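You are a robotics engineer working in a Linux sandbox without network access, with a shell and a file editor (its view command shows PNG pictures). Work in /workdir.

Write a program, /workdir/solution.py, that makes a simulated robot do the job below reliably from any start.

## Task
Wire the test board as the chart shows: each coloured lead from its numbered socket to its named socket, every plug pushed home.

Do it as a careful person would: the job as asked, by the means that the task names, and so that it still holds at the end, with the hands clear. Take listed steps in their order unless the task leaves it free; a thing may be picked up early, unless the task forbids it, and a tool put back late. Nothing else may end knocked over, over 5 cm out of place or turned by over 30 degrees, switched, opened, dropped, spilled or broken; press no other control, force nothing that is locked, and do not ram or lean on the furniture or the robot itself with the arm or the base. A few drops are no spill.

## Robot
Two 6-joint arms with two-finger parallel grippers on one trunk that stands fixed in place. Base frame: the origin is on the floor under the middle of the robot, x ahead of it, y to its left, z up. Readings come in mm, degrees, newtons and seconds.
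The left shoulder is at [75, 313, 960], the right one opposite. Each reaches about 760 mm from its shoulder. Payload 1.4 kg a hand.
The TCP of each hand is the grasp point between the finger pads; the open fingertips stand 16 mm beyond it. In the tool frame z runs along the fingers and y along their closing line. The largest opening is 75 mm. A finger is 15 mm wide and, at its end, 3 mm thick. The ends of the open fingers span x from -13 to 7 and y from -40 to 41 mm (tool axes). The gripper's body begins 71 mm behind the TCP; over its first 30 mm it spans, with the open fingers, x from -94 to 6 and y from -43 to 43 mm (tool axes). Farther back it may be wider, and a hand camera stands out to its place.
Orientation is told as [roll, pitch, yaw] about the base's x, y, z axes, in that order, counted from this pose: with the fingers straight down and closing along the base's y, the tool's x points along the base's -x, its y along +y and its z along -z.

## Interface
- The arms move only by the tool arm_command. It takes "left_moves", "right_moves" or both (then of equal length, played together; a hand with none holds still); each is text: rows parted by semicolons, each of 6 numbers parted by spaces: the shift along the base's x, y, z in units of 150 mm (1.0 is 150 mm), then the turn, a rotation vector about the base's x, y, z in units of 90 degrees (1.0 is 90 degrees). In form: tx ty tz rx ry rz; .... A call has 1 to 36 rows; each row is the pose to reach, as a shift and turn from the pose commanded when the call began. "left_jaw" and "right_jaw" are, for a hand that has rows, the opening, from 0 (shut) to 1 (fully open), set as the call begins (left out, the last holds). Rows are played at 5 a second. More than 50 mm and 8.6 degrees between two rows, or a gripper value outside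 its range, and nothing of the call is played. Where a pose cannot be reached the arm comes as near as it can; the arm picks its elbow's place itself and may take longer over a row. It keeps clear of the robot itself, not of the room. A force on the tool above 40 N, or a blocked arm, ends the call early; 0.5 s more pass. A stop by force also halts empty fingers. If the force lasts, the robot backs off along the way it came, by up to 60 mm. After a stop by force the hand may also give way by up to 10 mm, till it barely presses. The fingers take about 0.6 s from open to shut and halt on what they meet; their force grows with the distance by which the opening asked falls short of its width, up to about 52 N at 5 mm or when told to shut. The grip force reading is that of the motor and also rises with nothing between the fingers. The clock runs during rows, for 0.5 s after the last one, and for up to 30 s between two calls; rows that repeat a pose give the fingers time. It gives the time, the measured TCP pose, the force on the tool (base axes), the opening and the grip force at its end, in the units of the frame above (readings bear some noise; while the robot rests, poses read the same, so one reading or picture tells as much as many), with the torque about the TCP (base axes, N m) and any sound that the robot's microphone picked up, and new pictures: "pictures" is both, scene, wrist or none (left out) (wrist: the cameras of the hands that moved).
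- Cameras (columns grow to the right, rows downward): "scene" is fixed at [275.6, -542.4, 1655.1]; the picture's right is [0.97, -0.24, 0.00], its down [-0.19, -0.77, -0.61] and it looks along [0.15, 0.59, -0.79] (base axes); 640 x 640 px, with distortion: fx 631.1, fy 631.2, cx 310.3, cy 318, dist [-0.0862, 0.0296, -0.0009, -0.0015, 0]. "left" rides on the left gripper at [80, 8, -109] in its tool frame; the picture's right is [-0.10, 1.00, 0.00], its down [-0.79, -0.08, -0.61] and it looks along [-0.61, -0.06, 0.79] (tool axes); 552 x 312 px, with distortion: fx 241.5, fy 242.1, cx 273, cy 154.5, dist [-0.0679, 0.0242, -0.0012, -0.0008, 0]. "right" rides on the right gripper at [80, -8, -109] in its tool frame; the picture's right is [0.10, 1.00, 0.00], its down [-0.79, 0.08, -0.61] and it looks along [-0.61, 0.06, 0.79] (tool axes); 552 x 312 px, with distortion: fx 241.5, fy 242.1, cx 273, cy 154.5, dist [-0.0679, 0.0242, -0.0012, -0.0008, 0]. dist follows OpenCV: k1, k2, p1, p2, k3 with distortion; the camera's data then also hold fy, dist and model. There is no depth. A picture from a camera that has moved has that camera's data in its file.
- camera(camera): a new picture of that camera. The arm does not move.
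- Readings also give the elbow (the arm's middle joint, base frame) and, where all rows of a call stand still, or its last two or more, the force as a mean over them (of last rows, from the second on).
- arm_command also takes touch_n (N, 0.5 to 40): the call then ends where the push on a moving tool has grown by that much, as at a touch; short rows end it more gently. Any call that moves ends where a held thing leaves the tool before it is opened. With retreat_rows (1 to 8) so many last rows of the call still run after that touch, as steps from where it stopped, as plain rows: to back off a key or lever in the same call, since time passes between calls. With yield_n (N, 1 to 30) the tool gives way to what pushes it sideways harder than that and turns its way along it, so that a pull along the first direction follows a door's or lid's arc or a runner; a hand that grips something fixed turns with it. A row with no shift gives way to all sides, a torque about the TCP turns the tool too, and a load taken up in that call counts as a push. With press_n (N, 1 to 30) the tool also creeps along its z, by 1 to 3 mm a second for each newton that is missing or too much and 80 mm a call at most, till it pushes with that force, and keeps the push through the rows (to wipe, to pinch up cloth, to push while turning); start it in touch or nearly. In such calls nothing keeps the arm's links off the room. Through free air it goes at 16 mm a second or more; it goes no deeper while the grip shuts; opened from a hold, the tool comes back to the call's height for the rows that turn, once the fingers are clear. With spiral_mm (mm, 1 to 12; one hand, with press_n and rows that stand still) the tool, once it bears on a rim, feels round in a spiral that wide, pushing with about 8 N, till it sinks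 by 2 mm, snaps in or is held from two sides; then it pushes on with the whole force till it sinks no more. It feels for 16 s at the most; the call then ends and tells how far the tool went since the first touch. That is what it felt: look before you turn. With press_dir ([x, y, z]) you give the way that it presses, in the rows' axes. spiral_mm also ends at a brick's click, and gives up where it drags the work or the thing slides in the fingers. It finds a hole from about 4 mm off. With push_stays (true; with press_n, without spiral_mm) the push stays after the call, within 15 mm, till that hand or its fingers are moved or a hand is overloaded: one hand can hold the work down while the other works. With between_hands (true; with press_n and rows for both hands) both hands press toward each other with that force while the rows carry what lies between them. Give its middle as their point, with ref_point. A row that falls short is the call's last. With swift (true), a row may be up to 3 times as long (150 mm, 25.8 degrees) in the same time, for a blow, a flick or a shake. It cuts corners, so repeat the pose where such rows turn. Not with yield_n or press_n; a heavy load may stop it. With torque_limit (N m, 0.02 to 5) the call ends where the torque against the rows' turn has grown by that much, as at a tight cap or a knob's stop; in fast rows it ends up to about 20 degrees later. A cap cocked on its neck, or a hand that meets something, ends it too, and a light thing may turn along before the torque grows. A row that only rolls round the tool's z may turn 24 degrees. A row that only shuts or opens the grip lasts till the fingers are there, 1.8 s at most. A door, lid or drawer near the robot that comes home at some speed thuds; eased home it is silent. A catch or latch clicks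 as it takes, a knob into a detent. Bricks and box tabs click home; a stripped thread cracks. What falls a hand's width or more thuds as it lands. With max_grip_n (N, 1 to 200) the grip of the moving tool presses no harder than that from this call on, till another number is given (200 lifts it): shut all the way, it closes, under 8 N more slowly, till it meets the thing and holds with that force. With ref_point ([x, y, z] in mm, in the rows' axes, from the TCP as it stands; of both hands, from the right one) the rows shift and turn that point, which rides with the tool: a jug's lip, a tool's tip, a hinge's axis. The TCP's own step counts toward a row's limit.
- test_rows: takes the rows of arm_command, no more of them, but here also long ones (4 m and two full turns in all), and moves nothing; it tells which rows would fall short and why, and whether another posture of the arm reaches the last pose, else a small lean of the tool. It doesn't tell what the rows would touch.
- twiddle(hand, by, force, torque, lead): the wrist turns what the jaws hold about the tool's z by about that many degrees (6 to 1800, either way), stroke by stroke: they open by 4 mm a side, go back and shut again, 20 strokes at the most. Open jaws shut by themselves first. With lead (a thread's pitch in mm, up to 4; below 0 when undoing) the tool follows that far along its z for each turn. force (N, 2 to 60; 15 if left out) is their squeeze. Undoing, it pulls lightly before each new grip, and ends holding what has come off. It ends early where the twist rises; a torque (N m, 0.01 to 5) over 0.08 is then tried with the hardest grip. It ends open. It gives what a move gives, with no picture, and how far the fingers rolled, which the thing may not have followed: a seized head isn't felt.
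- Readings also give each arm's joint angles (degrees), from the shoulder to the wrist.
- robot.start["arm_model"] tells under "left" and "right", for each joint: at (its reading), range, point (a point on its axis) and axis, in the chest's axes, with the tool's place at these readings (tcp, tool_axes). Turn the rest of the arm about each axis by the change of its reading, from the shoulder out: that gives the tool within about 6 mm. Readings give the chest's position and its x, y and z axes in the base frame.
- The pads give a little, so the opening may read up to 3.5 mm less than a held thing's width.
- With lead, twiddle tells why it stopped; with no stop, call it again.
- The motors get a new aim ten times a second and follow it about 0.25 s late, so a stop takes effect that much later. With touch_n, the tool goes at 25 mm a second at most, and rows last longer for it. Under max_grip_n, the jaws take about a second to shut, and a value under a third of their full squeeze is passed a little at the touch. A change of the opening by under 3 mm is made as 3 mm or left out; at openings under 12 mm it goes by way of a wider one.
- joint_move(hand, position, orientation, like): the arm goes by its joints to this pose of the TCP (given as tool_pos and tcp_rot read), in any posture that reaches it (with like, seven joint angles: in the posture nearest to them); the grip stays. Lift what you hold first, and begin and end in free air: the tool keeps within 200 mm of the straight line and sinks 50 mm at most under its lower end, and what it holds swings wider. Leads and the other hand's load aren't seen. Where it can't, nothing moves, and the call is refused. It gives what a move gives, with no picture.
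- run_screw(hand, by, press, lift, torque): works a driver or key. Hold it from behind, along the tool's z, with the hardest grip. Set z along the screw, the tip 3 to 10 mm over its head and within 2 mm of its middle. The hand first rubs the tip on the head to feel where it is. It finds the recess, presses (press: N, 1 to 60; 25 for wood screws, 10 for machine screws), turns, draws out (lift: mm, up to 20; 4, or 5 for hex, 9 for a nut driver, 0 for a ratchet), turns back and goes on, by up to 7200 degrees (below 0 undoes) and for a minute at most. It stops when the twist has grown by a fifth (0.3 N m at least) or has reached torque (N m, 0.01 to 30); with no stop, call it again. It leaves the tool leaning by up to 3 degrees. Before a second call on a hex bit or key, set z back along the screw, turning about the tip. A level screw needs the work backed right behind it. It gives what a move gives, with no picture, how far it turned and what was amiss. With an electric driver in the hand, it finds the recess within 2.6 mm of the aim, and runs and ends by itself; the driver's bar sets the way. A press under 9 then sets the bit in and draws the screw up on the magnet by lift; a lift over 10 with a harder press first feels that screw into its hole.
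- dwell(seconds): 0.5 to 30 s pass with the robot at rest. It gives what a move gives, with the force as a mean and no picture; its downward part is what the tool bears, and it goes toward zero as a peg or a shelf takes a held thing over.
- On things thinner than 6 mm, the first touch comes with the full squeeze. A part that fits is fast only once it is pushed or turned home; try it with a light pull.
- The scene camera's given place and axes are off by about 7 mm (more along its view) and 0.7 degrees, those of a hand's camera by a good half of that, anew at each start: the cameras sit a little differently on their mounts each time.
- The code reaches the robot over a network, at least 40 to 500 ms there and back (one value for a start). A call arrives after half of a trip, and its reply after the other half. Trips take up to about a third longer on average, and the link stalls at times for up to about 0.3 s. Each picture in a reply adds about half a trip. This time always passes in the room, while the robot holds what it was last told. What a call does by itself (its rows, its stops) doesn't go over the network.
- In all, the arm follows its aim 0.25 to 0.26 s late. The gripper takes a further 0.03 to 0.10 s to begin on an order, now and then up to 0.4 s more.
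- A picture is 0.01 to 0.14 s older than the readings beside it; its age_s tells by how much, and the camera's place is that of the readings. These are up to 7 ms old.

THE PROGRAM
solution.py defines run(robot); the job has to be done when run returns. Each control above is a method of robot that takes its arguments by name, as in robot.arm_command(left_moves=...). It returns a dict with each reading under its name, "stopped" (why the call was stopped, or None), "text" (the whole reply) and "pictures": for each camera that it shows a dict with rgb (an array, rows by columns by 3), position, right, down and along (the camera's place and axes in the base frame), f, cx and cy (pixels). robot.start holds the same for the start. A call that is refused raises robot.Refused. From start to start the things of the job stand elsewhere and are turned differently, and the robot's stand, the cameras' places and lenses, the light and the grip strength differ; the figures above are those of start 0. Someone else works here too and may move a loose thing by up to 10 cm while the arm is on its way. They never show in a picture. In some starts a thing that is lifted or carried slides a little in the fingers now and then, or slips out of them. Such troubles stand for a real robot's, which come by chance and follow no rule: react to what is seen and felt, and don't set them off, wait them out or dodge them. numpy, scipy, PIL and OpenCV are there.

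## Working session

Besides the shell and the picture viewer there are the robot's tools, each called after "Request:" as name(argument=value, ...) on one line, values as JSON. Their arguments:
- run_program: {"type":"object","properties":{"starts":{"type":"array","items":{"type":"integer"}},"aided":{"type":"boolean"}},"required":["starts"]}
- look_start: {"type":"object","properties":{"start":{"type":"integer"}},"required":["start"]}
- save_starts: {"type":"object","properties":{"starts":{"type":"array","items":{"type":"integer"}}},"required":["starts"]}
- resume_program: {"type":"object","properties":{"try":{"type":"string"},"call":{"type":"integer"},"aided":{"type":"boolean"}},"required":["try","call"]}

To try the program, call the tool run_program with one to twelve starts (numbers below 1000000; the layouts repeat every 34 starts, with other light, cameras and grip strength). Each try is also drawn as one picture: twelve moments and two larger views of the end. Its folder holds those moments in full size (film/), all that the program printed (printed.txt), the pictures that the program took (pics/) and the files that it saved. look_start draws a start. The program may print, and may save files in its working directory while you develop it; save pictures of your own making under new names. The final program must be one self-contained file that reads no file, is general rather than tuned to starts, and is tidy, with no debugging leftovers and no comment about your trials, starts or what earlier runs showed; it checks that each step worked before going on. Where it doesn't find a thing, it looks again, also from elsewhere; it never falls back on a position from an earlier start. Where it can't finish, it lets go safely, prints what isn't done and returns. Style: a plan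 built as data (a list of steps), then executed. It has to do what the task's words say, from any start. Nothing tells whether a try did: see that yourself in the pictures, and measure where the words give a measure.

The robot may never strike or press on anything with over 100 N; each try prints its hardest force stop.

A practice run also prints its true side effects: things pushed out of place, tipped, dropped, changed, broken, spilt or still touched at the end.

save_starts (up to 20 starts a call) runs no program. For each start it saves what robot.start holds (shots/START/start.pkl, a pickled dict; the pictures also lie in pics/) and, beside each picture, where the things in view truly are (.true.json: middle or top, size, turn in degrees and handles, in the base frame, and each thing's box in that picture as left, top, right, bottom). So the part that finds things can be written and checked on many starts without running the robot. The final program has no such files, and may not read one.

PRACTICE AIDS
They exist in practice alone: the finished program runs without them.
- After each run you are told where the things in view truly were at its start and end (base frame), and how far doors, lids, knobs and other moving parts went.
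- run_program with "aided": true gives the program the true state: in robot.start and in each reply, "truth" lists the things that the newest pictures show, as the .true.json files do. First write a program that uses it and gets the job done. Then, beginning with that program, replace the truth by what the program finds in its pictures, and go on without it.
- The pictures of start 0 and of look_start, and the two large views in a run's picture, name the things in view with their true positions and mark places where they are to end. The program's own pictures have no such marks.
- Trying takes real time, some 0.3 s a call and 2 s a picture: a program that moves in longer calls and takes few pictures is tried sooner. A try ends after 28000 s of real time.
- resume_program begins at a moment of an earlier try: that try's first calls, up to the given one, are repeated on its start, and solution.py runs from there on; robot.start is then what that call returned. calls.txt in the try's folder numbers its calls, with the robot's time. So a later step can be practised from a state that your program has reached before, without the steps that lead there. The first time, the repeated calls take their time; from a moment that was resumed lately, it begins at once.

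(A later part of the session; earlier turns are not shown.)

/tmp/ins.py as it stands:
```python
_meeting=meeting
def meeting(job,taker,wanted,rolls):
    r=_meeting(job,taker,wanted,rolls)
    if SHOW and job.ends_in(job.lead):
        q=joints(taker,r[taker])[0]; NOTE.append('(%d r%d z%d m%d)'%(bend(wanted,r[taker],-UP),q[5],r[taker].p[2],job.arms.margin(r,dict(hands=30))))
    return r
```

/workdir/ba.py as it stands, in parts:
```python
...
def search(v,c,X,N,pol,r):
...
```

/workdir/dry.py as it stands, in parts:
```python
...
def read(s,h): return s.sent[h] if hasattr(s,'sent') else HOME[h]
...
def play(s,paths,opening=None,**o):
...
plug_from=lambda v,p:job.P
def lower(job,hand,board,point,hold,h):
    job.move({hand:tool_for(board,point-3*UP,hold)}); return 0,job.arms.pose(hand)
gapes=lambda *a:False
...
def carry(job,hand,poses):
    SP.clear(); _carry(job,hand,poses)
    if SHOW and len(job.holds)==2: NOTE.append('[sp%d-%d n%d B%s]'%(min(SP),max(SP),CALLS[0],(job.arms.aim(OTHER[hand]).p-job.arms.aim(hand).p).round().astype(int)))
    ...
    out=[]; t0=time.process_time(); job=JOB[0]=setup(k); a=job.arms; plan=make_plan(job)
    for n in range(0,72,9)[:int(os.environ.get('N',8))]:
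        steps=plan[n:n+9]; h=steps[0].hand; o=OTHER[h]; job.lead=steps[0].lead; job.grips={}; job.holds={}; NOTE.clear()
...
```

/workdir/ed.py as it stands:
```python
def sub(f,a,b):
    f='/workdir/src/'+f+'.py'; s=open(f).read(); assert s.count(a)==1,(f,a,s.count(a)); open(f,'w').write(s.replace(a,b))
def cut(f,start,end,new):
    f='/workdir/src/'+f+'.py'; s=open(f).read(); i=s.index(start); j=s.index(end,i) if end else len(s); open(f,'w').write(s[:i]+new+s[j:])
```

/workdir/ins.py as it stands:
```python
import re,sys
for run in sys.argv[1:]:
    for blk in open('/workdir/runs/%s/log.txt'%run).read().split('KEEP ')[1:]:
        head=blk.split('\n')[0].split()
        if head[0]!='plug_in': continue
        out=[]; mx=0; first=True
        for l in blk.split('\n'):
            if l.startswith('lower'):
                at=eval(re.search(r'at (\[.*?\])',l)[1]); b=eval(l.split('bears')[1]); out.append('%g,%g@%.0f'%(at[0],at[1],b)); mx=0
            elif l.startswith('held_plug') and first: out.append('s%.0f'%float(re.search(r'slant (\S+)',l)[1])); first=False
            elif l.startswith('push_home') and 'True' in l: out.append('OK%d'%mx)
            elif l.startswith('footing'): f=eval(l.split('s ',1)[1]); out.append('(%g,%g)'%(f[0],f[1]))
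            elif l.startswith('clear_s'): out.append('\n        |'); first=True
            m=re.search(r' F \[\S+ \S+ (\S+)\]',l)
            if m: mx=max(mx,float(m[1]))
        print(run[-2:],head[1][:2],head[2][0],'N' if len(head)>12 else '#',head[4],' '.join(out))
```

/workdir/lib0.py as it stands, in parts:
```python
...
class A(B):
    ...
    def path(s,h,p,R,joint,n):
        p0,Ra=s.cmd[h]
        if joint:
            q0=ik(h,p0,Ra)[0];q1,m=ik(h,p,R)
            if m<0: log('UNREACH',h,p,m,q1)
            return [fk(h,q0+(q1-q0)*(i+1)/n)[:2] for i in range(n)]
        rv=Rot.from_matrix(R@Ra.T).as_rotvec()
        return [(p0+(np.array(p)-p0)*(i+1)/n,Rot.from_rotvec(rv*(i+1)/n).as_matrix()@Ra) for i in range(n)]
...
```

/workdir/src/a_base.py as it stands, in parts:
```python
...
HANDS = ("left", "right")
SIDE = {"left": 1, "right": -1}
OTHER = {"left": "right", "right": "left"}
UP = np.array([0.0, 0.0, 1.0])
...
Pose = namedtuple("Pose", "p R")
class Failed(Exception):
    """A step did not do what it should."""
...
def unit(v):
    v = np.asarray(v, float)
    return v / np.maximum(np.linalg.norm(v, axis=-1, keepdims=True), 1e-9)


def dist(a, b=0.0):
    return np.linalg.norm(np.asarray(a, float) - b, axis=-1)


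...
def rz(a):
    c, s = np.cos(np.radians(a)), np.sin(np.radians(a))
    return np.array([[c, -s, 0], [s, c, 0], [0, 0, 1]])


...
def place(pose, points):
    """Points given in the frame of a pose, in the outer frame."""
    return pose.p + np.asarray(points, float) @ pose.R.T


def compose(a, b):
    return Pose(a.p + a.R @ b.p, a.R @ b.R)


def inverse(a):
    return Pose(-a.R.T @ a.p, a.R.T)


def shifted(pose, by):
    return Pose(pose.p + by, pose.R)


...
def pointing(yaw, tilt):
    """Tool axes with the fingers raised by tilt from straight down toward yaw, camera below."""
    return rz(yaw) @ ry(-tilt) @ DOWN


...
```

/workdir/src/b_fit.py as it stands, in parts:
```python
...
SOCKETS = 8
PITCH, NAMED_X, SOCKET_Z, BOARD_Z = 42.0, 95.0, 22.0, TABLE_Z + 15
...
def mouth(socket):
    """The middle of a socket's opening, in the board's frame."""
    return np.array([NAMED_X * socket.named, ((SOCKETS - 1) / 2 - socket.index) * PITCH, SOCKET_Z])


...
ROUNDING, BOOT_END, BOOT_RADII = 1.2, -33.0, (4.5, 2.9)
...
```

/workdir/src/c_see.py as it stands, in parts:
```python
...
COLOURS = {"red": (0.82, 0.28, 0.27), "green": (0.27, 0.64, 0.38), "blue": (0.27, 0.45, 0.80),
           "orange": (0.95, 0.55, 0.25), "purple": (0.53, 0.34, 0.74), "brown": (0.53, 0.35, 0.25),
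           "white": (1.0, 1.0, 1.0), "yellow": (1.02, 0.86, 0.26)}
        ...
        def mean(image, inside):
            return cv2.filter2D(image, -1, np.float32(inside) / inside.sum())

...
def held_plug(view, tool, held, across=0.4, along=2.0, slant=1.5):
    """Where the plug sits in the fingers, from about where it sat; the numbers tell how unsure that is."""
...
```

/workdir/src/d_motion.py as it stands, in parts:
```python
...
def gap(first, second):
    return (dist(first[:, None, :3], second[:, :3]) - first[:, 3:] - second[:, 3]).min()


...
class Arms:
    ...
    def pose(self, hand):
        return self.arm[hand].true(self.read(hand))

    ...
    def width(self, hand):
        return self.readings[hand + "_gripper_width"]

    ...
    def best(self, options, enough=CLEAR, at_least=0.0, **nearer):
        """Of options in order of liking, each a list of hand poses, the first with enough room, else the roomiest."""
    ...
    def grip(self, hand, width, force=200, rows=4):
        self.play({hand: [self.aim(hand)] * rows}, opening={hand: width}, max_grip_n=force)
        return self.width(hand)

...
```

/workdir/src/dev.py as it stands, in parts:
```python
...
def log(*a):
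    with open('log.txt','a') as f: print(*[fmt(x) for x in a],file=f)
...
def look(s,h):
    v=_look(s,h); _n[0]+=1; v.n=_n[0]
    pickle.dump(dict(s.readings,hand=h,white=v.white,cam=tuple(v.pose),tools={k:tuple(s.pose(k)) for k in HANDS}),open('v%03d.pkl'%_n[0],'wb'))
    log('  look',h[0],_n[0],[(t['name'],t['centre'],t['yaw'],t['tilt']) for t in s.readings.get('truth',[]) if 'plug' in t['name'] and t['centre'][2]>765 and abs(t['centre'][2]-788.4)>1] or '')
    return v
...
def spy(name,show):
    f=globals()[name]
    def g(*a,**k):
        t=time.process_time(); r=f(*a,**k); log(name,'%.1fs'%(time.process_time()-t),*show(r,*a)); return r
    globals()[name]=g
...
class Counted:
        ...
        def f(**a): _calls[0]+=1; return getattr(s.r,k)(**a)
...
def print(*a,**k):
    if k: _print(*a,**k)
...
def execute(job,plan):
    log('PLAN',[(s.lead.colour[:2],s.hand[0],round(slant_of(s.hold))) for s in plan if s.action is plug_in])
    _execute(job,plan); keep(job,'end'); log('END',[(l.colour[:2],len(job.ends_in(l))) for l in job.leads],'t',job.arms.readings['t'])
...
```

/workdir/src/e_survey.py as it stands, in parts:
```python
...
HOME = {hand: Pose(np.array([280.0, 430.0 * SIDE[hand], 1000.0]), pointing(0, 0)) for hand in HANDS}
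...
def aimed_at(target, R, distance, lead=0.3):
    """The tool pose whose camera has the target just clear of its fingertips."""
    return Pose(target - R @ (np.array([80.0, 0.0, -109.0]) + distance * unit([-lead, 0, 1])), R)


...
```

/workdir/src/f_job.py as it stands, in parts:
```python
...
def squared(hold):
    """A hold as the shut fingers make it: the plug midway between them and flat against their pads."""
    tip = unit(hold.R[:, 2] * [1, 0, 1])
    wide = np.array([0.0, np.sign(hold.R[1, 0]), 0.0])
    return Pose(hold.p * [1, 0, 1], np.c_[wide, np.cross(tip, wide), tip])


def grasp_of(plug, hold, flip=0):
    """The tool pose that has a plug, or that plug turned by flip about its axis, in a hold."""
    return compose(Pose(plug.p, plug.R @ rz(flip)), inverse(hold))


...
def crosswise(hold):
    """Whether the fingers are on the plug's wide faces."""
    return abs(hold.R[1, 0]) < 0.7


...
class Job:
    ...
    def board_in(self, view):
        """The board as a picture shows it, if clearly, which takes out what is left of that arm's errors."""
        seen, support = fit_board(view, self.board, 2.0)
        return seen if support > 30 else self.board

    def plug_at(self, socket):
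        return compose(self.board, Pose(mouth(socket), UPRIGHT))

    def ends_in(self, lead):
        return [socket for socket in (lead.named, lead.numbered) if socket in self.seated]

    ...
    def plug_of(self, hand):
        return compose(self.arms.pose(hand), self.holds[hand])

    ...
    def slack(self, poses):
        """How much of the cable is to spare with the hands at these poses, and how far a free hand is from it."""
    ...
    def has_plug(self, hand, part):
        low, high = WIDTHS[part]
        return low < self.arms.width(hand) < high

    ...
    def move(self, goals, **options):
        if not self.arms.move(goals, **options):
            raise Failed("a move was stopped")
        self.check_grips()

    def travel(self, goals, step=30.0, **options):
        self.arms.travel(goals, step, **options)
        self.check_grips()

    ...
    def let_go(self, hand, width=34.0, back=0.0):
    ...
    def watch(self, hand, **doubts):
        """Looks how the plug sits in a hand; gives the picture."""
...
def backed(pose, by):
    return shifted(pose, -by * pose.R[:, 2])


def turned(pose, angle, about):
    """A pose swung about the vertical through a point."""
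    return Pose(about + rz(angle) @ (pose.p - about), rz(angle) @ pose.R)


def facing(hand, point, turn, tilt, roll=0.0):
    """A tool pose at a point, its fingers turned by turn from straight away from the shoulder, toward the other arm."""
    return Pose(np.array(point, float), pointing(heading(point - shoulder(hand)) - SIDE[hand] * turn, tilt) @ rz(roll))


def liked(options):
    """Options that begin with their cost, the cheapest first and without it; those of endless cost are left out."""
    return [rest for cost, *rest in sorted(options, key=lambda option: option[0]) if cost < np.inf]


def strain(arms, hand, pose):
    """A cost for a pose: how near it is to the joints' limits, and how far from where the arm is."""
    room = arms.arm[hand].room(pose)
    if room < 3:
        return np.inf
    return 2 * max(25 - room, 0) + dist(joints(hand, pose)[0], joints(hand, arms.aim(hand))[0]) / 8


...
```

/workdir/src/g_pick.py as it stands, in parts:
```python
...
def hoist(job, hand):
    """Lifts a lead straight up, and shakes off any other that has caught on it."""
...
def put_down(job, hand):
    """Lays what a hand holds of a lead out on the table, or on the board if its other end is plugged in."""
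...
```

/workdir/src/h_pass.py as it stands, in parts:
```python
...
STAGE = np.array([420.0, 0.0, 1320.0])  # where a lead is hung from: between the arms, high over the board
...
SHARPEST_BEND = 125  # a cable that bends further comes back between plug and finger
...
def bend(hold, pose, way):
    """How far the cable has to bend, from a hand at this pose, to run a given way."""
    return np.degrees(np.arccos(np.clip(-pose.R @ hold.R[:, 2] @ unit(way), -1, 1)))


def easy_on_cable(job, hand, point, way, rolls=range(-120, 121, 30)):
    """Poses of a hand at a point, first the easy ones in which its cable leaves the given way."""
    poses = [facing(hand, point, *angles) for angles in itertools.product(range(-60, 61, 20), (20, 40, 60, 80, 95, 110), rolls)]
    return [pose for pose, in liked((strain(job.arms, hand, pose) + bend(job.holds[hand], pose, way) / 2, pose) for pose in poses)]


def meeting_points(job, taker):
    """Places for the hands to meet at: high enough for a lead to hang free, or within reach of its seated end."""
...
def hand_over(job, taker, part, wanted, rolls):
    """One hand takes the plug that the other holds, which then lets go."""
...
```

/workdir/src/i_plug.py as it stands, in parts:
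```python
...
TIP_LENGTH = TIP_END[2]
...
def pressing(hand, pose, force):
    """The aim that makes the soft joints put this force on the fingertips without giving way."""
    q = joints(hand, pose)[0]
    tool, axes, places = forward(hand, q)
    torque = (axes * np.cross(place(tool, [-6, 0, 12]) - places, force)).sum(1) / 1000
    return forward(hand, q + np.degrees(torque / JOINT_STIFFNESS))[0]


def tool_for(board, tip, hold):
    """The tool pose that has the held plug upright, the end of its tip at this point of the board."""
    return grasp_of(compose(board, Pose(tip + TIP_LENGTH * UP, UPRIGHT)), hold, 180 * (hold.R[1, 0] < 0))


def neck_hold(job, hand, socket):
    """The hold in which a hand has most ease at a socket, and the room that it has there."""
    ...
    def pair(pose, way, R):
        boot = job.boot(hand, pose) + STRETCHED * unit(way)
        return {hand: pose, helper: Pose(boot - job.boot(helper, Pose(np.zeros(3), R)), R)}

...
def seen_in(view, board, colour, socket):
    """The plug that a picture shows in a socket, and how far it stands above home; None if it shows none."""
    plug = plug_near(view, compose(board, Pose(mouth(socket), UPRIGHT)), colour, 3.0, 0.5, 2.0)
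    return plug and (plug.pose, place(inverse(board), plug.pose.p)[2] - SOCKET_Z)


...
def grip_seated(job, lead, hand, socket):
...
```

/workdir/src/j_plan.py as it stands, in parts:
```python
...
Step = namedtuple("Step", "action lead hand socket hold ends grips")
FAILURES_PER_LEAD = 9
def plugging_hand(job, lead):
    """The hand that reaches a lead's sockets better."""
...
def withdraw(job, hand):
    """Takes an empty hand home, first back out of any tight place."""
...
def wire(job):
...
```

```bash
cd /workdir; cat > ins5.py <<'E'
import re,sys,numpy as np
for a in sys.argv[1:]:
    run,call=a.split(':')
    for blk in open('/workdir/runs/%s/log.txt'%run).read().split('KEEP ')[1:]:
        head=blk.split('\n')[0].split()
        if head[0]!='plug_in' or head[4]!=call: continue
        rows=[];prev=[];print(a); txt=''
        for l in blk.split('\n'):
            m=re.search(r'mv \w t \S+ (\[.*?\]) (\[.*?\]) err (\[.*?\]) F (\[.*?\])',l)
            if m: rows.append((eval(m[1]),eval(m[4]),'snap' in l,eval(m[3]),eval(m[2])))
            if l.startswith('lower'): prev=rows[-1]; rows=[]; txt=re.search(r'at (\[.*?\])',l)[1]
            if l.startswith('  look') and prev: tr=re.findall(r"\('%s plug', (\[.*?\]), (\S+), (\S+)\)"%head[1],l); tr=[t for t in tr if eval(t[0])[2]<830]
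            if l.startswith('push_home'):
                txt=' '.join(['  ',txt,l.split()[-1][0],str(prev[0]),'p%.0f'%prev[4][1],'e',str(prev[3]),'f%.0f'%prev[1][2],' '.join('%.1f/%.0f,%.0f%s'%(prev[0][2]-p[2],f[2],f[0],'*'*s) for p,f,s,e,r in rows[:-1]),str(tr[:1]).replace("'",'').replace('.0','')])
                if 'True' in l: print(txt)
            if l.startswith('held_plug'): sl=re.search(r'slant (\S+) lean (\S+)',l).groups()+(l.split()[2],)
            if l.startswith('footing'): print(txt,'foot',eval(l.split('s ',1)[1])[:2],*sl)
E
python3 ins5.py 041_start14:478 041_start14:1289 041_start30:283 041_start30:1332 041_start4:141 041_start4:993| sed 's/, /,/g' | cut -c1-190
```

```text
041_start14:478
   [-1.5,0.0,0.0] F [571.5,21.3,816.2] p-35 e [0.6,0.5,5.1] f9 1.2/8,-3 3.5/14,1 5.6/16,0 7.3/19,-1 [] foot [-1.8,0.3] 35.62 0.82 30.42
   [0.2,-0.3,0.0] F [573.4,20.9,818.0] p-35 e [0.9,0.3,5.8] f8 3.1/8,-1 4.4/14,-1 7.2/16,-0 8.7/19,-0 [] foot [2.7,-0.7] 36.54 1.98 41.99
   [-1.0,0.4,0.0] F [572.0,20.7,816.5] p-35 e [0.6,-0.6,4.8] f8 1.5/10,1 2.8/14,-0 3.9/17,-5 7.3/19,-4 [] foot [-1.1,-0.9] 35.74 1.34 32.74
   [-1.4,1.2,0.0] F [572.0,22.4,815.6] p-35 e [1.2,0.3,6.5] f9 1.9/10,2 3.1/11,-3 4.9/16,1 6.8/19,-0 [] foot [-1.8,0.7] 35.61 1.26 29.79
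   [0.3,0.5,0.0] F [570.3,20.0,815.2] p-39 e [1.2,0.8,5.7] f8 1.4/10,-0 2.5/14,-5 5.7/16,-3 8.0/19,-2 11.0/21,-1 [] foot [-0.5,-0.4] 39.8 0.87 26.45
   [0.7,0.9,0.0] F [571.4,21.0,815.2] p-39 e [1.9,1.4,6.0] f10 1.8/7,-1 3.4/11,-1 5.3/15,-2 7.6/19,-3 [] foot [-0.2,-0.6] 40.69 1.42 22.27
   [2.2,1.4,0.0] F [572.6,20.7,816.3] p-39 e [1.6,0.4,6.0] f10 1.9/10,-3 4.2/11,-2 5.9/16,-1 7.7/18,-4 11.0/23,-2 [] foot [0.8,-1.3] 42.09 3.1 31.97
   [0.0,2.6,0.0] F [571.1,21.8,815.2] p-39 e [2.3,0.4,5.5] f8 2.5/8,-5 4.5/13,-1 6.3/16,-1 8.1/19,-2 [] foot [-0.5,0.7] 39.92 0.49 27.04
   [0.6,2.0,0.0] F [572.3,22.6,815.3] p-47 e [4.7,-0.4,7.1] f8 0.9/7,-2 2.1/12,-3 4.2/17,-2 5.9/20,-3 8.4/23,-3 [] foot [6.3,1.6] 45.38 1.19 37.82
   [-4.8,0.6,0.0] T [565.5,20.9,811.1] p-46 e [3.3,-0.5,6.2] f9 1.3/9,-5 4.0/13,-1 8.5/12,1* []
041_start14:1289
   [-1.5,0.0,0.0] F [576.1,105.0,813.3] p-36 e [6.1,0.0,8.5] f9 0.4/8,-2 1.4/12,-5 2.9/18,-1 [([583,97,798],90,0)] foot [4.6,-0.2] 35.87 0.44 30.85
   [-5.6,0.2,0.0] F [572.1,105.3,813.6] p-37 e [6.2,0.3,9.5] f10 1.1/8,-5 2.2/15,-2 3.3/19,-2 [([580,97,798],90,1)] foot [4.2,-0.0] 35.67 1.47 25.41
   [-7.7,0.2,0.0] F [570.3,105.2,813.2] p-37 e [6.4,0.2,9.3] f8 0.2/6,-4 1.5/14,0 2.7/17,-3 4.2/21,-2 [([578,98,797],90,1)] foot [-1.5,-0.0] 36.82 0.57 28.61
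   [-7.7,0.2,0.0] F [570.5,104.6,813.4] p-37 e [6.7,-0.4,9.2] f8 0.6/7,-5 1.7/13,-0 2.6/17,-1 4.3/21,-4 [([578,98,797],90,0)] foot [-1.7,-0.5] 36.52 0.45 25.94
   [-6.1,0.7,0.0] F [569.3,105.3,813.1] p-39 e [5.3,-0.3,7.9] f9 0.8/10,-6 1.9/14,-4 3.3/18,-4 6.9/22,-2 [([577,97,797],91,2)] foot [-1.1,0.4] 38.48 0.57 13.04
   [-5.1,0.4,0.0] F [570.4,104.3,813.3] p-39 e [5.5,-0.9,7.6] f8 0.6/7,-3 2.2/12,-2 3.5/17,-1 5.4/21,-2 [([578,97,798],91,2)] foot [9.5,-1.2] 37.45 1.83 16.28
   [-7.7,1.4,0.0] F [569.5,106.1,813.2] p-39 e [7.2,-0.2,8.7] f8 0.7/8,-4 2.3/14,-3 3.5/17,-2 5.3/21,-3 [([578,98,797],91,3)] foot [-0.3,0.5] 38.44 1.63 18.2
   [-8.8,1.0,0.0] F [568.0,105.0,813.3] p-39 e [6.8,-0.7,8.1] f8 1.0/8,-2 2.1/12,-2 3.2/17,-1 5.0/21,-3 [([577,98,797],91,2)] foot [0.1,-0.2] 37.89 1.12 20.21
   [-8.8,1.1,0.0] T [565.7,104.6,811.5] p-38 e [5.1,-1.2,7.4] f7 0.4/5,-4 1.4/9,2 4.3/10,-1 6.2/13,-0 10.3/14,-0* [([574,98,796],91,1)]
041_start30:283
   [-1.5,0.0,0.0] F [370.9,-34.0,811.9] p-35 e [-0.1,-1.5,2.8] f9 0.7/12,-0 1.5/16,-3 2.5/22,-4 [] foot [0.0,-3.5] 35.04 1.0 33.84
   [-1.5,3.1,0.0] F [375.5,-26.3,811.2] p-37 e [4.5,3.1,6.4] f11 0.4/11,-2 1.2/17,-1 2.1/22,-5 [] foot [5.9,5.6] 36.37 0.47 35.57
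   [-5.5,-1.9,0.0] F [372.4,-30.7,811.0] p-37 e [5.4,3.8,6.2] f11 0.3/11,-3 1.4/15,-2 2.0/21,-4 [] foot [1.6,2.7] 36.61 1.56 32.49
   [-8.4,-4.3,0.0] F [371.1,-34.7,811.1] p-37 e [7.0,2.2,6.7] f9 0.5/11,-1 1.3/18,-2 2.1/23,-5 [] foot [2.3,-3.4] 35.16 2.14 36.1
   [-9.0,-1.3,0.0] F [368.0,-31.9,809.6] p-38 e [5.2,1.9,4.8] f7 0.5/7,0 2.3/8,-1 3.9/12,-1 5.5/17,-0 7.4/21,-1 [] foot [-4.6,0.1] 37.71 1.06 33.1
   [-4.8,-1.3,0.0] F [369.3,-32.7,809.4] p-37 e [2.3,1.1,4.1] f8 1.4/7,-1 3.4/11,-1 5.2/15,-1 6.1/18,-2 8.6/19,-1 [] foot [-4.5,0.1] 36.61 1.03 35.58
   [0.5,-1.4,0.0] F [372.7,-33.8,811.1] p-37 e [0.4,0.1,3.9] f11 0.3/12,-2 1.5/18,-3 [] foot [1.6,-2.0] 37.08 1.24 34.1
   [-2.4,0.4,0.0] T [370.2,-32.3,810.9] p-37 e [0.7,-0.2,2.3] f8 3.4/8,-1 4.4/10,0 6.2/14,-0 7.6/18,-0 11.3/17,-0* []
041_start30:1332
   [-1.5,0.0,0.0] F [470.3,52.7,814.0] p-36 e [4.2,-0.4,8.3] f8 0.0/6,-1 1.1/10,-2 2.2/15,-1 3.5/20,-3 [([479,46,798],90,1)] foot [4.3,-0.4] 35.09 0.95 40.51
   [-5.4,0.4,0.0] F [467.1,52.3,813.8] p-36 e [4.8,-1.1,8.8] f7 0.7/4,0 2.6/8,-2 4.9/9,1 7.1/13,-1 8.6/16,-1 10.7/19,-0 [([476,46,797],90,1)] foot [-0.8,-0.7] 36.58 0.54 39.54
   [-3.4,1.1,0.0] F [468.1,53.2,813.9] p-36 e [3.8,-0.9,9.1] f9 0.0/7,1 1.1/11,-4 1.7/15,-2 3.3/20,-3 [([477,46,797],90,1)] foot [0.8,0.0] 36.22 0.27 43.3
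   [-5.5,1.0,0.0] F [465.3,53.5,810.3] p-36 e [3.2,-0.5,8.1] f8 -0.4/2,-1 0.9/7,0 2.2/11,1 4.0/14,-0 6.2/16,-3 7.7/21,-2 [([474,47,794],90,0)] foot [-6.9,0.7] 34.32 1.23 34.72
   [0.8,0.4,0.0] F [470.3,52.9,814.1] p-36 e [2.8,-0.5,8.0] f9 -0.1/3,-2 1.0/12,0 2.1/16,-1 3.1/21,-2 [([479,47,797],90,0)] foot [2.9,-0.2] 36.47 0.93 43.44
   [-1.8,0.6,0.0] F [469.1,54.4,813.9] p-36 e [4.3,0.8,9.2] f10 -0.2/5,-3 0.9/11,-2 1.9/16,-0 3.1/21,-3 [([478,48,797],90,0)] foot [1.8,1.3] 36.18 0.55 40.7
   [-2.1,-0.5,0.0] F [468.3,52.6,814.3] p-35 e [3.7,0.1,8.4] f8 0.2/6,-0 1.3/10,-2 1.9/15,-1 3.3/20,-3 [([477,47,798],90,1)] foot [1.3,-0.5] 36.2 0.76 41.91
   [-4.7,-0.0,0.0] T [465.2,52.4,812.1] p-35 e [3.3,-0.5,8.6] f8 -0.3/3,-2 2.4/7,1 4.1/11,-1 5.8/14,-1 8.0/14,1 10.1/20,-0* [([474,47,795],90,1)]
041_start4:141
   [-1.5,0.0,0.0] F [310.0,267.3,813.0] p-20 e [3.7,-3.9,2.7] f10 0.7/20,-2 [([333,259,798],90,1)] foot [4.9,-7.1] 18.4 1.71 35.31
   [-5.9,5.4,0.0] F [305.5,273.5,808.3] p-20 e [3.8,-3.1,2.2] f10 -0.2/6,3 0.9/13,-3 3.4/15,-1 4.8/23,-2 [([329,266,793],90,1)] foot [-5.3,0.8] 18.63 1.11 24.67
   [0.1,4.6,0.0] F [308.5,274.7,812.9] p-19 e [0.7,-1.1,3.1] f16 0.2/19,-2 [([331,268,797],90,1)] foot [2.5,2.4] 18.9 0.31 32.78
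   [-3.5,2.5,0.0] F [304.3,273.5,813.3] p-19 e [0.1,-0.1,3.2] f11 0.2/12,0 1.3/24,-3 [([327,267,797],90,1)] foot [-2.0,2.3] 19.36 0.65 28.81
   [-1.6,0.4,0.0] T [305.5,271.5,810.6] p-21 e [0.3,-0.4,2.3] f10 0.5/6,1 2.4/8,-1 3.7/13,-0 6.3/15,-0 8.4/11,1* [([329,265,795],90,1)]
041_start4:993
   [-1.5,0.0,0.0] F [409.2,272.8,809.4] p-36 e [3.5,-2.3,5.9] f9 -0.2/3,3 0.9/11,-1 1.8/18,-4 3.1/23,-5 [([437,265,797],-88,2)] foot [8.9,-0.7] 36.61 0.87 19.09
   [-6.9,0.6,0.0] F [403.7,274.8,809.7] p-36 e [3.4,-0.7,6.0] f13 0.1/8,-3 1.1/12,-3 2.3/19,-4 [([431,265,798],-88,2)] foot [-0.7,-0.4] 34.97 0.88 12.65
   [-5.0,1.0,0.0] F [404.2,274.2,809.7] p-36 e [2.0,-1.8,5.3] f9 0.4/6,0 1.0/15,-4 2.0/19,-4 [([432,265,798],-88,2)] foot [0.2,0.6] 36.24 1.13 12.73
   [-6.6,0.4,0.0] F [403.1,273.4,809.7] p-36 e [2.5,-2.0,4.6] f10 -0.3/3,-0 0.7/11,0 1.6/17,-4 3.2/22,-4 [([430,264,798],-88,2)] foot [0.5,-1.3] 36.01 0.71 17.49
   [-6.9,1.6,0.0] F [402.5,273.1,806.9] p-41 e [3.7,-1.9,5.0] f11 0.5/9,-1 1.5/16,-5 3.3/18,-6 5.0/21,-5 [([429,265,796],-90,12)] foot [-3.1,0.4] 40.95 0.15 18.34
   [-4.1,1.2,0.0] F [402.7,273.4,808.1] p-41 e [1.1,-1.2,3.5] f8 1.0/5,1 2.8/10,-3 4.0/11,-2 5.9/22,-5 [([429,264,796],-90,12)] foot [-1.4,-0.9] 41.04 1.64 17.93
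   [-1.5,2.0,0.0] F [411.0,273.9,808.3] p-42 e [6.8,-1.6,7.7] f9 -0.3/1,4 0.6/9,-0 1.4/17,-4 2.9/18,-3 4.8/20,-3 [([438,265,797],-90,11)] foot [9.6,-0.6] 40.59 1.55 33.94
   [-9.5,2.6,0.0] F [400.8,274.1,806.2] p-42 e [4.6,-1.7,6.1] f13 -0.4/2,1 1.5/9,-1 3.2/19,-5 4.9/20,-5 [([428,265,796],-90,9)] foot [-3.0,0.6] 40.27 1.43 28.49
   [-6.7,2.0,0.0] F [405.7,274.5,804.6] p-35 e [3.6,-1.1,5.7] f11 -0.1/4,2 0.5/10,1 1.4/16,-1 3.5/16,-1 5.1/18,-0 6.8/19,-1 9.7/21,-0 [([426,265,792],-90,48)] foot [-9.2,-0.2] 34.19 0.48 14.
   [-1.3,2.2,0.0] F [411.0,273.6,801.5] p-35 e [3.4,-2.3,5.9] f4 1.0/4,2 1.8/12,-3 3.0/17,-1 4.7/19,-2 7.2/19,-0 9.8/23,-2 [] foot [-10.5,-0.6] 32.81 2.01 14.3
   [5.4,2.8,0.0] F [419.6,273.2,801.1] p-35 e [5.3,-3.4,6.5] f4 1.1/4,3 1.7/8,-0 2.7/11,0 4.1/13,-1 5.5/15,1 7.2/19,-0 8.9/22,-1 [([438,263,790],-90,68)] foot [-0.4,-1.7] 34.09 1.0 12.41
   [4.3,4.3,0.0] F [417.5,275.7,800.3] p-35 e [4.4,-2.3,5.6] f2 1.5/2,2 1.9/7,0 3.1/11,-0 4.2/19,-2 5.0/21,-3 [] foot [-6.5,0.6] 34.47 0.49 30.14
```

```bash
cd /workdir
cat > /tmp/e.py <<'E'
import sys; sys.path.insert(0,'/workdir')
from ed import sub,cut
sub('i_plug','STRETCHED = 255.0  # between the boots of a lead that has little slack','''HOVER = 40.0  # the tip's height over its socket at which the camera is above all cables
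STRETCHED, EASED = 245.0, 215.0  # between the boots of a lead that has little slack, and some more

Touch = namedtuple("Touch", "tip hole")  # in the board's frame, by the arm's readings''')
sub('i_plug','''    def pair(pose, way, R):
        boot = job.boot(hand, pose) + STRETCHED * unit(way)''','''    def pair(pose, way, R, span=STRETCHED):
        boot = job.boot(hand, pose) + span * unit(way)''')
sub('i_plug','''    ways = [unit([x, SIDE[helper], z]) for z in (0.3, 0.5, 0.8) for x in (0.1, -0.15, -0.4)]
    ends = (pair(poses[0], way, other.R)[helper] for way in ways
            for other in easy_on_cable(job, helper, poses[0].p + (STRETCHED + 30) * way, -way)[:8])''','''    ways = [unit([x, SIDE[helper], z]) for z in (0.35, 0.55, 0.8) for x in (0.1, -0.15, -0.4)]
    ends = (pair(poses[0], way, other.R, EASED)[helper] for way in ways
            for other in easy_on_cable(job, helper, poses[0].p + (EASED + 30) * way, -way)[:8])''')
cut('i_plug','def lower(','# ---------------------------------------------------------------- plugs that are in','''def tip_on(job, hand, board):
    """Where the arm's readings put the end of the held plug's tip, in the board's frame."""
    return place(inverse(board), place(job.plug_of(hand), TIP_LENGTH * UP))


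def lower(job, hand, board, point, height):
    """Lowers the tip on a point of the board, from a height on, until it bears on the socket or sticks in it.

    It always comes the same way, so that the joints' friction puts it off by the same amount. Gives the height
    that it took, and the last aim at which it hardly pressed.
    """
    def at(z):
        return tool_for(board, point + z * UP, job.holds[hand])

    arms = job.arms
    job.move({hand: shifted(arms.aim(hand), (at(15).p - arms.aim(hand).p) * UP)}, step=12)
    job.move({hand: at(15)}, step=12)
    job.move({hand: at(height)}, step=3, rest=1)
    free, push = min(arms.force(hand)[2], 3.0), 0.0
    while push < 6 and height > -18:
        if push < 3:
            light = at(height)
        height -= 1.2 if push < 3 else 0.7
        job.move({hand: at(height)}, rest=1)
        push = arms.force(hand)[2] - free
    return height, light


def footing(job, hand, view, tool):
    """Where on the board a tip stood that bore on a socket. The picture gives the line of sight, the touch the rest."""
    frame, seen = inverse(job.board_in(view)), held_plug(view, tool, job.holds[hand], along=0.8)
    plug = compose(tool, seen.pose if seen.support > 30 else job.holds[hand])
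    eye, tip = place(frame, [view.pose.p, place(plug, TIP_LENGTH * UP)])
    return eye + (tip - eye) * (SOCKET_Z - eye[2]) / (tip[2] - eye[2])


def likeliest(touches):
    """Where to try next: near to where the pictures put the opening, but not where the tip has already stood."""
    shifts = np.arange(-7, 7.1, 0.25)
    places = np.median([touch.hole for touch in touches], 0) + shifts[:, None] * [1, 0, 0]
    tried = sum(np.exp(-dist((places - touch.tip) * [0.7, 0.35, 0]) ** 2) for touch in touches)
    return places[(np.abs(shifts + 0.3) + 5 * tried).argmin()]


def push_home(job, hand, start, sunk):
    """Pushes a plug on from an aim, the harder the deeper it has sunk, and wiggles it where it sticks.

    Gives how far it sank, or None once it has snapped home.
    """
    arms, deeper, force = job.arms, 1.0, 7.0
    top, about = arms.pose(hand).p[2] + sunk, job.plug_of(hand).p

    def aim(twist=0.0):
        return pressing(hand, turned(shifted(start, -deeper * UP), twist, about), -force * UP)

    while deeper < 20:
        job.move({hand: aim()}, step=20, rest=2)
        felt, sunk = arms.force(hand), top - arms.pose(hand).p[2]
        stuck = felt[2] > np.clip(10 + 2 * sunk, 14, 27)
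        if "snap" not in arms.readings["text"] and felt[2] > 17 and not stuck:
            arms.play({hand: [aim(twist) for twist in (3, 3, -3, -3, 0, 0)]})
        if "snap" in arms.readings["text"]:
            force -= max(arms.force(hand)[2] - 6, 0)
            job.move({hand: aim()}, step=20, rest=1)
            return None
        if stuck:
            break
        sideways = np.clip(felt @ job.board.R[:, 0], -6, 6)
        deeper, force = deeper + 1.6 + 0.2 * sideways, force + 2.4 - 0.3 * sideways
    job.move({hand: start}, step=20)
    return sunk


def brush(job, hand, board, point):
    """Sweeps any cable off a socket with the plug's tip, through a point just above it."""
    for way in np.array([(-13, 0, 0), (0, 14, 0)]):
        for stop in (point - way + 12 * UP, point - way, point + way, point + way + 12 * UP):
            job.move({hand: tool_for(board, stop, job.holds[hand])}, step=8)


def plug_in(job, step):
    """Sets the tip down on its socket and pushes; where the plug doesn't go in, a picture tells how far it was off."""
    hand, socket = step.hand, step.socket
    arms, hole, board = job.arms, mouth(socket), None
    carry(job, hand, [tool_for(job.board, hole + z * UP, job.holds[hand]) for z in (HOVER, -TIP_LENGTH)])
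    arms.grip(hand, 0.0)
    touches, point = [], hole - [1.5, 0, 0]
    for tries in (5, 4, 4):
        view, height = job.watch(hand, across=1.0, along=3.0, slant=3.0), 0.0
        board = board or job.board_in(view)
        for anchor in job.ends_in(step.lead):
            if gapes(view, job.board_in(view), anchor):
                job.seated.discard(anchor)
                job.grips[hand] = "rear"
                raise Failed("its first plug has come out again")
        for _ in range(tries):
            height, light = lower(job, hand, board, point, height + 5)
            tip, sight = tip_on(job, hand, board), (arms.look(hand), arms.pose(hand))
            top = np.median([touch.tip for touch in touches] or [tip], 0)[2]
            sunk = push_home(job, hand, light, max(top - tip[2], 0))
            if sunk is None:
                job.seated.add(socket)
                return job.let_go(hand, 28.0, back=80)
            if sunk > 7:
                break
            touches.append(Touch(tip, tip + np.clip(hole - footing(job, hand, *sight), -7, 7)))
            point = hole + np.clip(point + likeliest(touches) - tip - hole, -13, 13) * [1, 1, 0]
        else:
            brush(job, hand, board, point + (height + 6) * UP)
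        job.move({hand: shifted(arms.aim(hand), 20 * UP)}, step=8)
        job.move({hand: tool_for(board, hole + HOVER * UP, job.holds[hand])}, step=12, rest=2)
    job.grips[hand] = "rear"
    raise Failed("its plug did not go home")


''')
cut('i_plug','def inspect(','def grip_seated(','''def heights_seen(job):
    """Looks at every plug that has snapped home, from more sides where in doubt.

    Gives for each socket how far each picture showed its plug above home; endlessly far where it showed none.
    """
    arms = job.arms
    colours = {socket: lead.colour for lead in job.leads for socket in job.ends_in(lead)}
    heights = {socket: [] for socket in colours}
    for yaw, tilt in ((0, 25), (0, 10), (-30, 20), (30, 20), (-15, 35)):
        for hand in HANDS:
            doubtful = [socket for socket, seen in heights.items() if len(seen) < 3 and not (seen and max(seen) < PROUD)]
            near = [mouth(socket) for socket in doubtful if mouth(socket)[1] * SIDE[hand] > 0]
            if not near:
                continue
            target = place(job.board, np.mean(near, 0))
            arms.travel(*arms.best([{hand: aimed_at(target, pointing(yaw + turn, tilt + more), 250, 0.45)}]
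                                   for turn in (0, -15, 15, -30, 30) for more in (0, 10, 20)))
            view = arms.look(hand)
            board = job.board_in(view)
            for socket in doubtful:
                seen = (None, np.inf) if gapes(view, board, socket) else seen_in(view, board, colours[socket], socket)
                heights[socket] += [seen[1]] if seen else []
            arms.travel({hand: HOME[hand]})
    return heights


def inspect(job):
    """Notes which plugs have come out again, and which stand proud of their sockets; tells whether all are home."""
    heights = {socket: np.median(seen) for socket, seen in heights_seen(job).items() if seen}
    job.proud = {socket for socket, height in heights.items() if PROUD < height < np.inf}
    job.seated -= {socket for socket, height in heights.items() if height == np.inf}
    return all(height <= PROUD for height in heights.values())


''')
sub('i_plug','''# ---------------------------------------------------------------- plugs that are in
''','''# ---------------------------------------------------------------- plugs that are in

PROUD = 1.5  # a plug that shows higher than this over its home is pressed again

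''')
sub('i_plug','def pull_out(','''def press_again(job, step):
    """Presses a plug that stands proud of its socket."""
    job.proud.discard(step.socket)
    grip_seated(job, step.lead, step.hand, step.socket)
    job.arms.grip(step.hand, 0.0)
    start = job.arms.aim(step.hand)
    for deeper, force in ((1, 6), (2, 11), (3, 15), (2, 5)):
        job.move({step.hand: pressing(step.hand, shifted(start, -deeper * UP), -force * UP)}, step=20, rest=2)
    job.let_go(step.hand, 28.0, back=80)
    job.travel({step.hand: HOME[step.hand]})


def pull_out(''')
sub('f_job','''        self.seated = set()
''','''        self.seated = set()  # sockets that have their plug
        self.proud = set()  # and those among them in which it isn't quite home
''')
cut('f_job','    def watch(','def backed(','''    def watch(self, hand, **doubts):
        """Looks how the plug sits in a hand, more widely if it isn't as it was; gives the picture."""
        view, tool = self.arms.look(hand), self.arms.pose(hand)
        plug = held_plug(view, tool, self.holds[hand], **doubts)
        if plug.support < 25:
            other = held_plug(view, tool, self.holds[hand], across=3.0, along=6.0, slant=20.0)
            plug = other if other.support > plug.support + 10 else plug
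        if plug.support > 12:
            self.holds[hand] = Pose(plug.pose.p, plug.pose.R if crosswise(plug.pose) else squared(plug.pose).R)
        return view


''')
sub('f_job','''        return min(spare, gap(np.c_[np.linspace(first, second, 8), np.zeros(8)], palm))''','''        return min(spare, gap(np.c_[np.linspace(first, second, 8), np.full(8, 15)], palm))''')
cut('h_pass','def meeting_points(','def hand_over(','''def meeting_points(job, taker):
    """Places for the hands to meet at, each with the way that the cable runs from there.

    They are high enough for a lead to hang free, or over its seated end, with little slack.
    """
    anchors = job.ends_in(job.lead)
    if not anchors:
        return [(STAGE - [x, 0, z], -UP) for z in (60, 100, 140) for x in (0, 40, -40)]
    boot = place(job.plug_at(anchors[0]), BOOT_END * UP)
    ways = unit([(x, y, -1) for x in (0, 0.25, 0.5, 0.75) for y in np.arange(-1, 1.1, 0.25)])
    points = [(boot - STRETCHED * way, way) for way in ways]
    return sorted(points, key=lambda point: dist(point[0][:2], [440, 20 * SIDE[taker]]) + 1.5 * dist(point[0][:2], boot[:2]))[:20]


def meeting(job, taker, wanted, rolls):
    """Poses of both hands in which the taker has the giver's plug in the wanted hold."""
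    arms, giver = job.arms, OTHER[taker]
    given = job.holds[giver]
    flips = [flip for flip in (0, 180) if (given.R @ rz(flip))[2, :2] @ wanted.R[2, :2] < 0.15]
    options = []
    for rank, (point, way) in enumerate(meeting_points(job, taker)):
        for angles in itertools.product(range(-30, 91, 12), range(0, 121, 12), rolls):
            grasp = facing(taker, point, *angles)
            sag = bend(wanted, grasp, way)
            cost = 3 * rank + sag / 2 + strain(arms, taker, grasp) if sag < SHARPEST_BEND else np.inf
            holds = [grasp_of(compose(grasp, wanted), given, flip) for flip in flips if cost < np.inf]
            options += [(cost + strain(arms, giver, hold), hold, grasp) for hold in holds]
        if sum(option[0] < 110 for option in options) > 30:
            break
    return arms.best(([{giver: hold, taker: backed(grasp, by)} for by in (0, 70)] for hold, grasp in liked(options)),
                     at_least=14, hands=30)[0]


''')
sub('h_pass','''    poses = meeting(job, taker, wanted, rolls)
    job.travel({giver: poses[giver], taker: backed(poses[taker], 70)}, step=25)
''','''    if job.ends_in(job.lead):
        job.travel({taker: HOME[taker]}, rest=0)
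    poses = meeting(job, taker, wanted, rolls)
    if job.ends_in(job.lead):
        job.travel({giver: poses[giver]}, step=25, rest=0)
    job.travel({giver: poses[giver], taker: backed(poses[taker], 70)}, step=25)
''')
sub('i_plug','''STRETCHED, EASED = 245.0, 215.0  # between the boots of a lead that has little slack, and some more
''','')
sub('f_job','SHORTEST_SPAN = 170.0','STRETCHED, EASED = 245.0, 215.0  # between the boots of a lead that has little slack, and some more\nSHORTEST_SPAN = 170.0')
cut('j_plan','def make_plan(','def withdraw(','''def hindrance(order):
    """How much the leads that are in stand in the way of each named socket when its turn comes."""
    total = 0.0
    for count, lead in enumerate(order):
        places = [(other.numbered.index - lead.named.index, other.named.index - lead.named.index) for other in order[:count]]
        total += sum(2 * (near == 0) + (near * far < 0) for near, far in places) ** 2
        total += 0.001 * count * abs(2 * lead.named.index + 1 - SOCKETS)
    return total


def make_plan(job):
    """The steps for all leads; the last four of each undo mishaps."""
    plan = []
    for lead in min(itertools.permutations(job.leads), key=hindrance):
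        hand = plugging_hand(job, lead)
        helper = OTHER[hand]
        first, second = ((lead, hand, socket, neck_hold(job, hand, socket)[0]) for socket in (lead.named, lead.numbered))
        plan += [Step(pick_up, *first, 0, {}),
                 Step(give_to_helper, *first, 0, {hand: "rear"}),
                 Step(take_from_helper, *first, 0, {helper: "front"}),
                 Step(catch, *first, 0, {hand: "neck"}),
                 Step(plug_in, *first, 0, {hand: "neck", helper: "front"}),
                 Step(take_from_helper, *second, 1, {helper: "front"}),
                 Step(plug_in, *second, 1, {hand: "neck"}),
                 Step(give_to_helper, *second, 1, {hand: "rear"}),
                 Step(pull_out, *first, 1, {}),
                 Step(press_again, *first, 2, {}),
                 Step(press_again, *second, 2, {})]
    return plan


def is_due(job, step):
    return ((step.ends, step.grips) == (len(job.ends_in(step.lead)), job.grips) and (step.lead == job.lead or not job.grips)
            and (step.ends < 2 or step.socket in job.proud) and len(job.failures[step.lead]) < FAILURES_PER_LEAD)


def regroup(job, first, let_all_go):
    """After a failure: frees the hands that have no good hold, and lifts a lead that is still held clear of the board."""
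    arms = job.arms
    if len(job.grips) == 2:
        job.grips = {hand: part for hand, part in job.grips.items() if job.has_plug(hand, part)}
    if len(job.grips) == 2:
        with suppress(Failed):
            job.travel(*arms.best([{hand: shifted(arms.aim(hand), [-x, 0, max(z - arms.aim(first).p[2], 0)]) for hand in HANDS}]
                                  for z in (1160, 1080, 1000) for x in (0, 60, 120)), step=25)
        job.let_go(first)
    for hand in (first, OTHER[first]):
        if hand in job.grips and not let_all_go and job.has_plug(hand, job.grips[hand]):
            continue
        if hand in job.grips and arms.width(hand) > 1.5 and len(job.ends_in(job.lead)) < 2:
            withdraw(job, OTHER[hand])
            with suppress(Failed):
                put_down(job, hand)
        job.let_go(hand)
    for hand in sorted(HANDS, key=lambda hand: hand in job.grips):
        if hand not in job.grips:
            withdraw(job, hand)
        elif not job.ends_in(job.lead) and arms.aim(hand).p[2] < 1150:
            with suppress(Failed):
                hoist(job, hand)


''')
cut('j_plan','def execute(','def wire(','''def execute(job, plan):
    """Runs whichever step is due first, until none is."""
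    while True:
        step = next((step for step in plan if is_due(job, step)), None)
        if step is None and not job.grips:
            return
        if step is None:
            regroup(job, "left", True)
            continue
        job.lead = step.lead
        try:
            step.action(job, step)
        except Failed as reason:
            print(f"{step.lead.colour} lead: {reason}")
            failed = job.failures[step.lead]
            failed.append(step.action)
            regroup(job, step.hand, failed[-2:] == [step.action] * 2)


''')
sub('j_plan','''if len(job.ends_in(lead)) < 2] if job.leads else COLOURS''','''if not {lead.named, lead.numbered} <= job.seated - job.proud] if job.leads else COLOURS''')
sub('dev',"spy('clear_socket',lambda r,*a:())","spy('brush',lambda r,*a:())")
sub('dev',"take_from_helper pull_out'","take_from_helper pull_out press_again'")
sub('dev','job.failures=defaultdict(list)','job.failures=defaultdict(list); job.proud=getattr(job,"proud",set())')
sub('dev',"spy('push_home',lambda r,*a:(r,))","spy('push_home',lambda r,*a:(r is None,r))")
sub('dev',"spy('inspect',","spy('heights_seen',lambda r,job:([np.round(v,1).tolist() for v in r.values()],))\nspy('inspect',")
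E
python3 /tmp/e.py; sed -i 's/def lower(job,hand,board,point,hold,h):/def lower(job,hand,board,point,h):/; s/point-3\*UP,hold)/point-3*UP,job.holds[hand])/; s/range(0,72,9)/range(0,88,11)/; s/n:n+9/n:n+11/' dry.py; sed -i "s/elif l.startswith('clear_s')/elif l.startswith('brush')/" ins.py;  SHOW=1 python3 dry.py 0 4 2>&1 | tail -20
```

```text
0 [484.  52.] orL35/35=95x90[sp215-275 n5 B[  28 -240   97]](108 r51 z1040 m33) grL35/35=95x97[sp215-276 n5 B[  20 -243   80]](118 r10 z1040 m35) puL35/35=90[sp215-277 n5 B[  26 -244   82]](103 r-82 z1055 m37) brR35/35x90[sp215-265 n5 B[ 24 239  97]](114 r35 z1055 m33) yeR35/35=83[sp214-276 n5 B[ 19 243  78]](103 r-82 z1055 m37) reL35/35=95=83[sp215-264 n5 B[  22 -239   98]](103 r-82 z1055 m37) blL35/35=95=90[sp215-264 n5 B[  23 -239   97]](103 r-82 z1055 m37) whR40/35=82[sp215-285 n5 B[ 27 244  79]](94 r-92 z1055 m37) 38s
4 [340. 176.] orL35/20=95x97[sp215-264 n5 B[  28 -237  102]](103 r22 z1055 m30) grL35/20=95x97[sp215-272 n5 B[  30 -236  102]](103 r22 z1055 m30) puL35/20x97[sp215-245 n5 B[  26 -237  101]](101 r34 z1055 m30) brL35/20=94=90[sp215-263 n5 B[  36 -239   97]](105 r-69 z1055 m35) yeL35/20=83[sp215-272 n5 B[  25 -244   80]](100 r-84 z1055 m33) reL35/20=95=96[sp215-276 n5 B[  30 -243   84]](100 r-85 z1055 m35) blL35/20=95=83[sp215-278 n5 B[  32 -239   98]](100 r-85 z1055 m33) whL35/20=90[sp215-264 n5 B[  26 -238  100]](100 r-85 z1055 m35) 32s
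```

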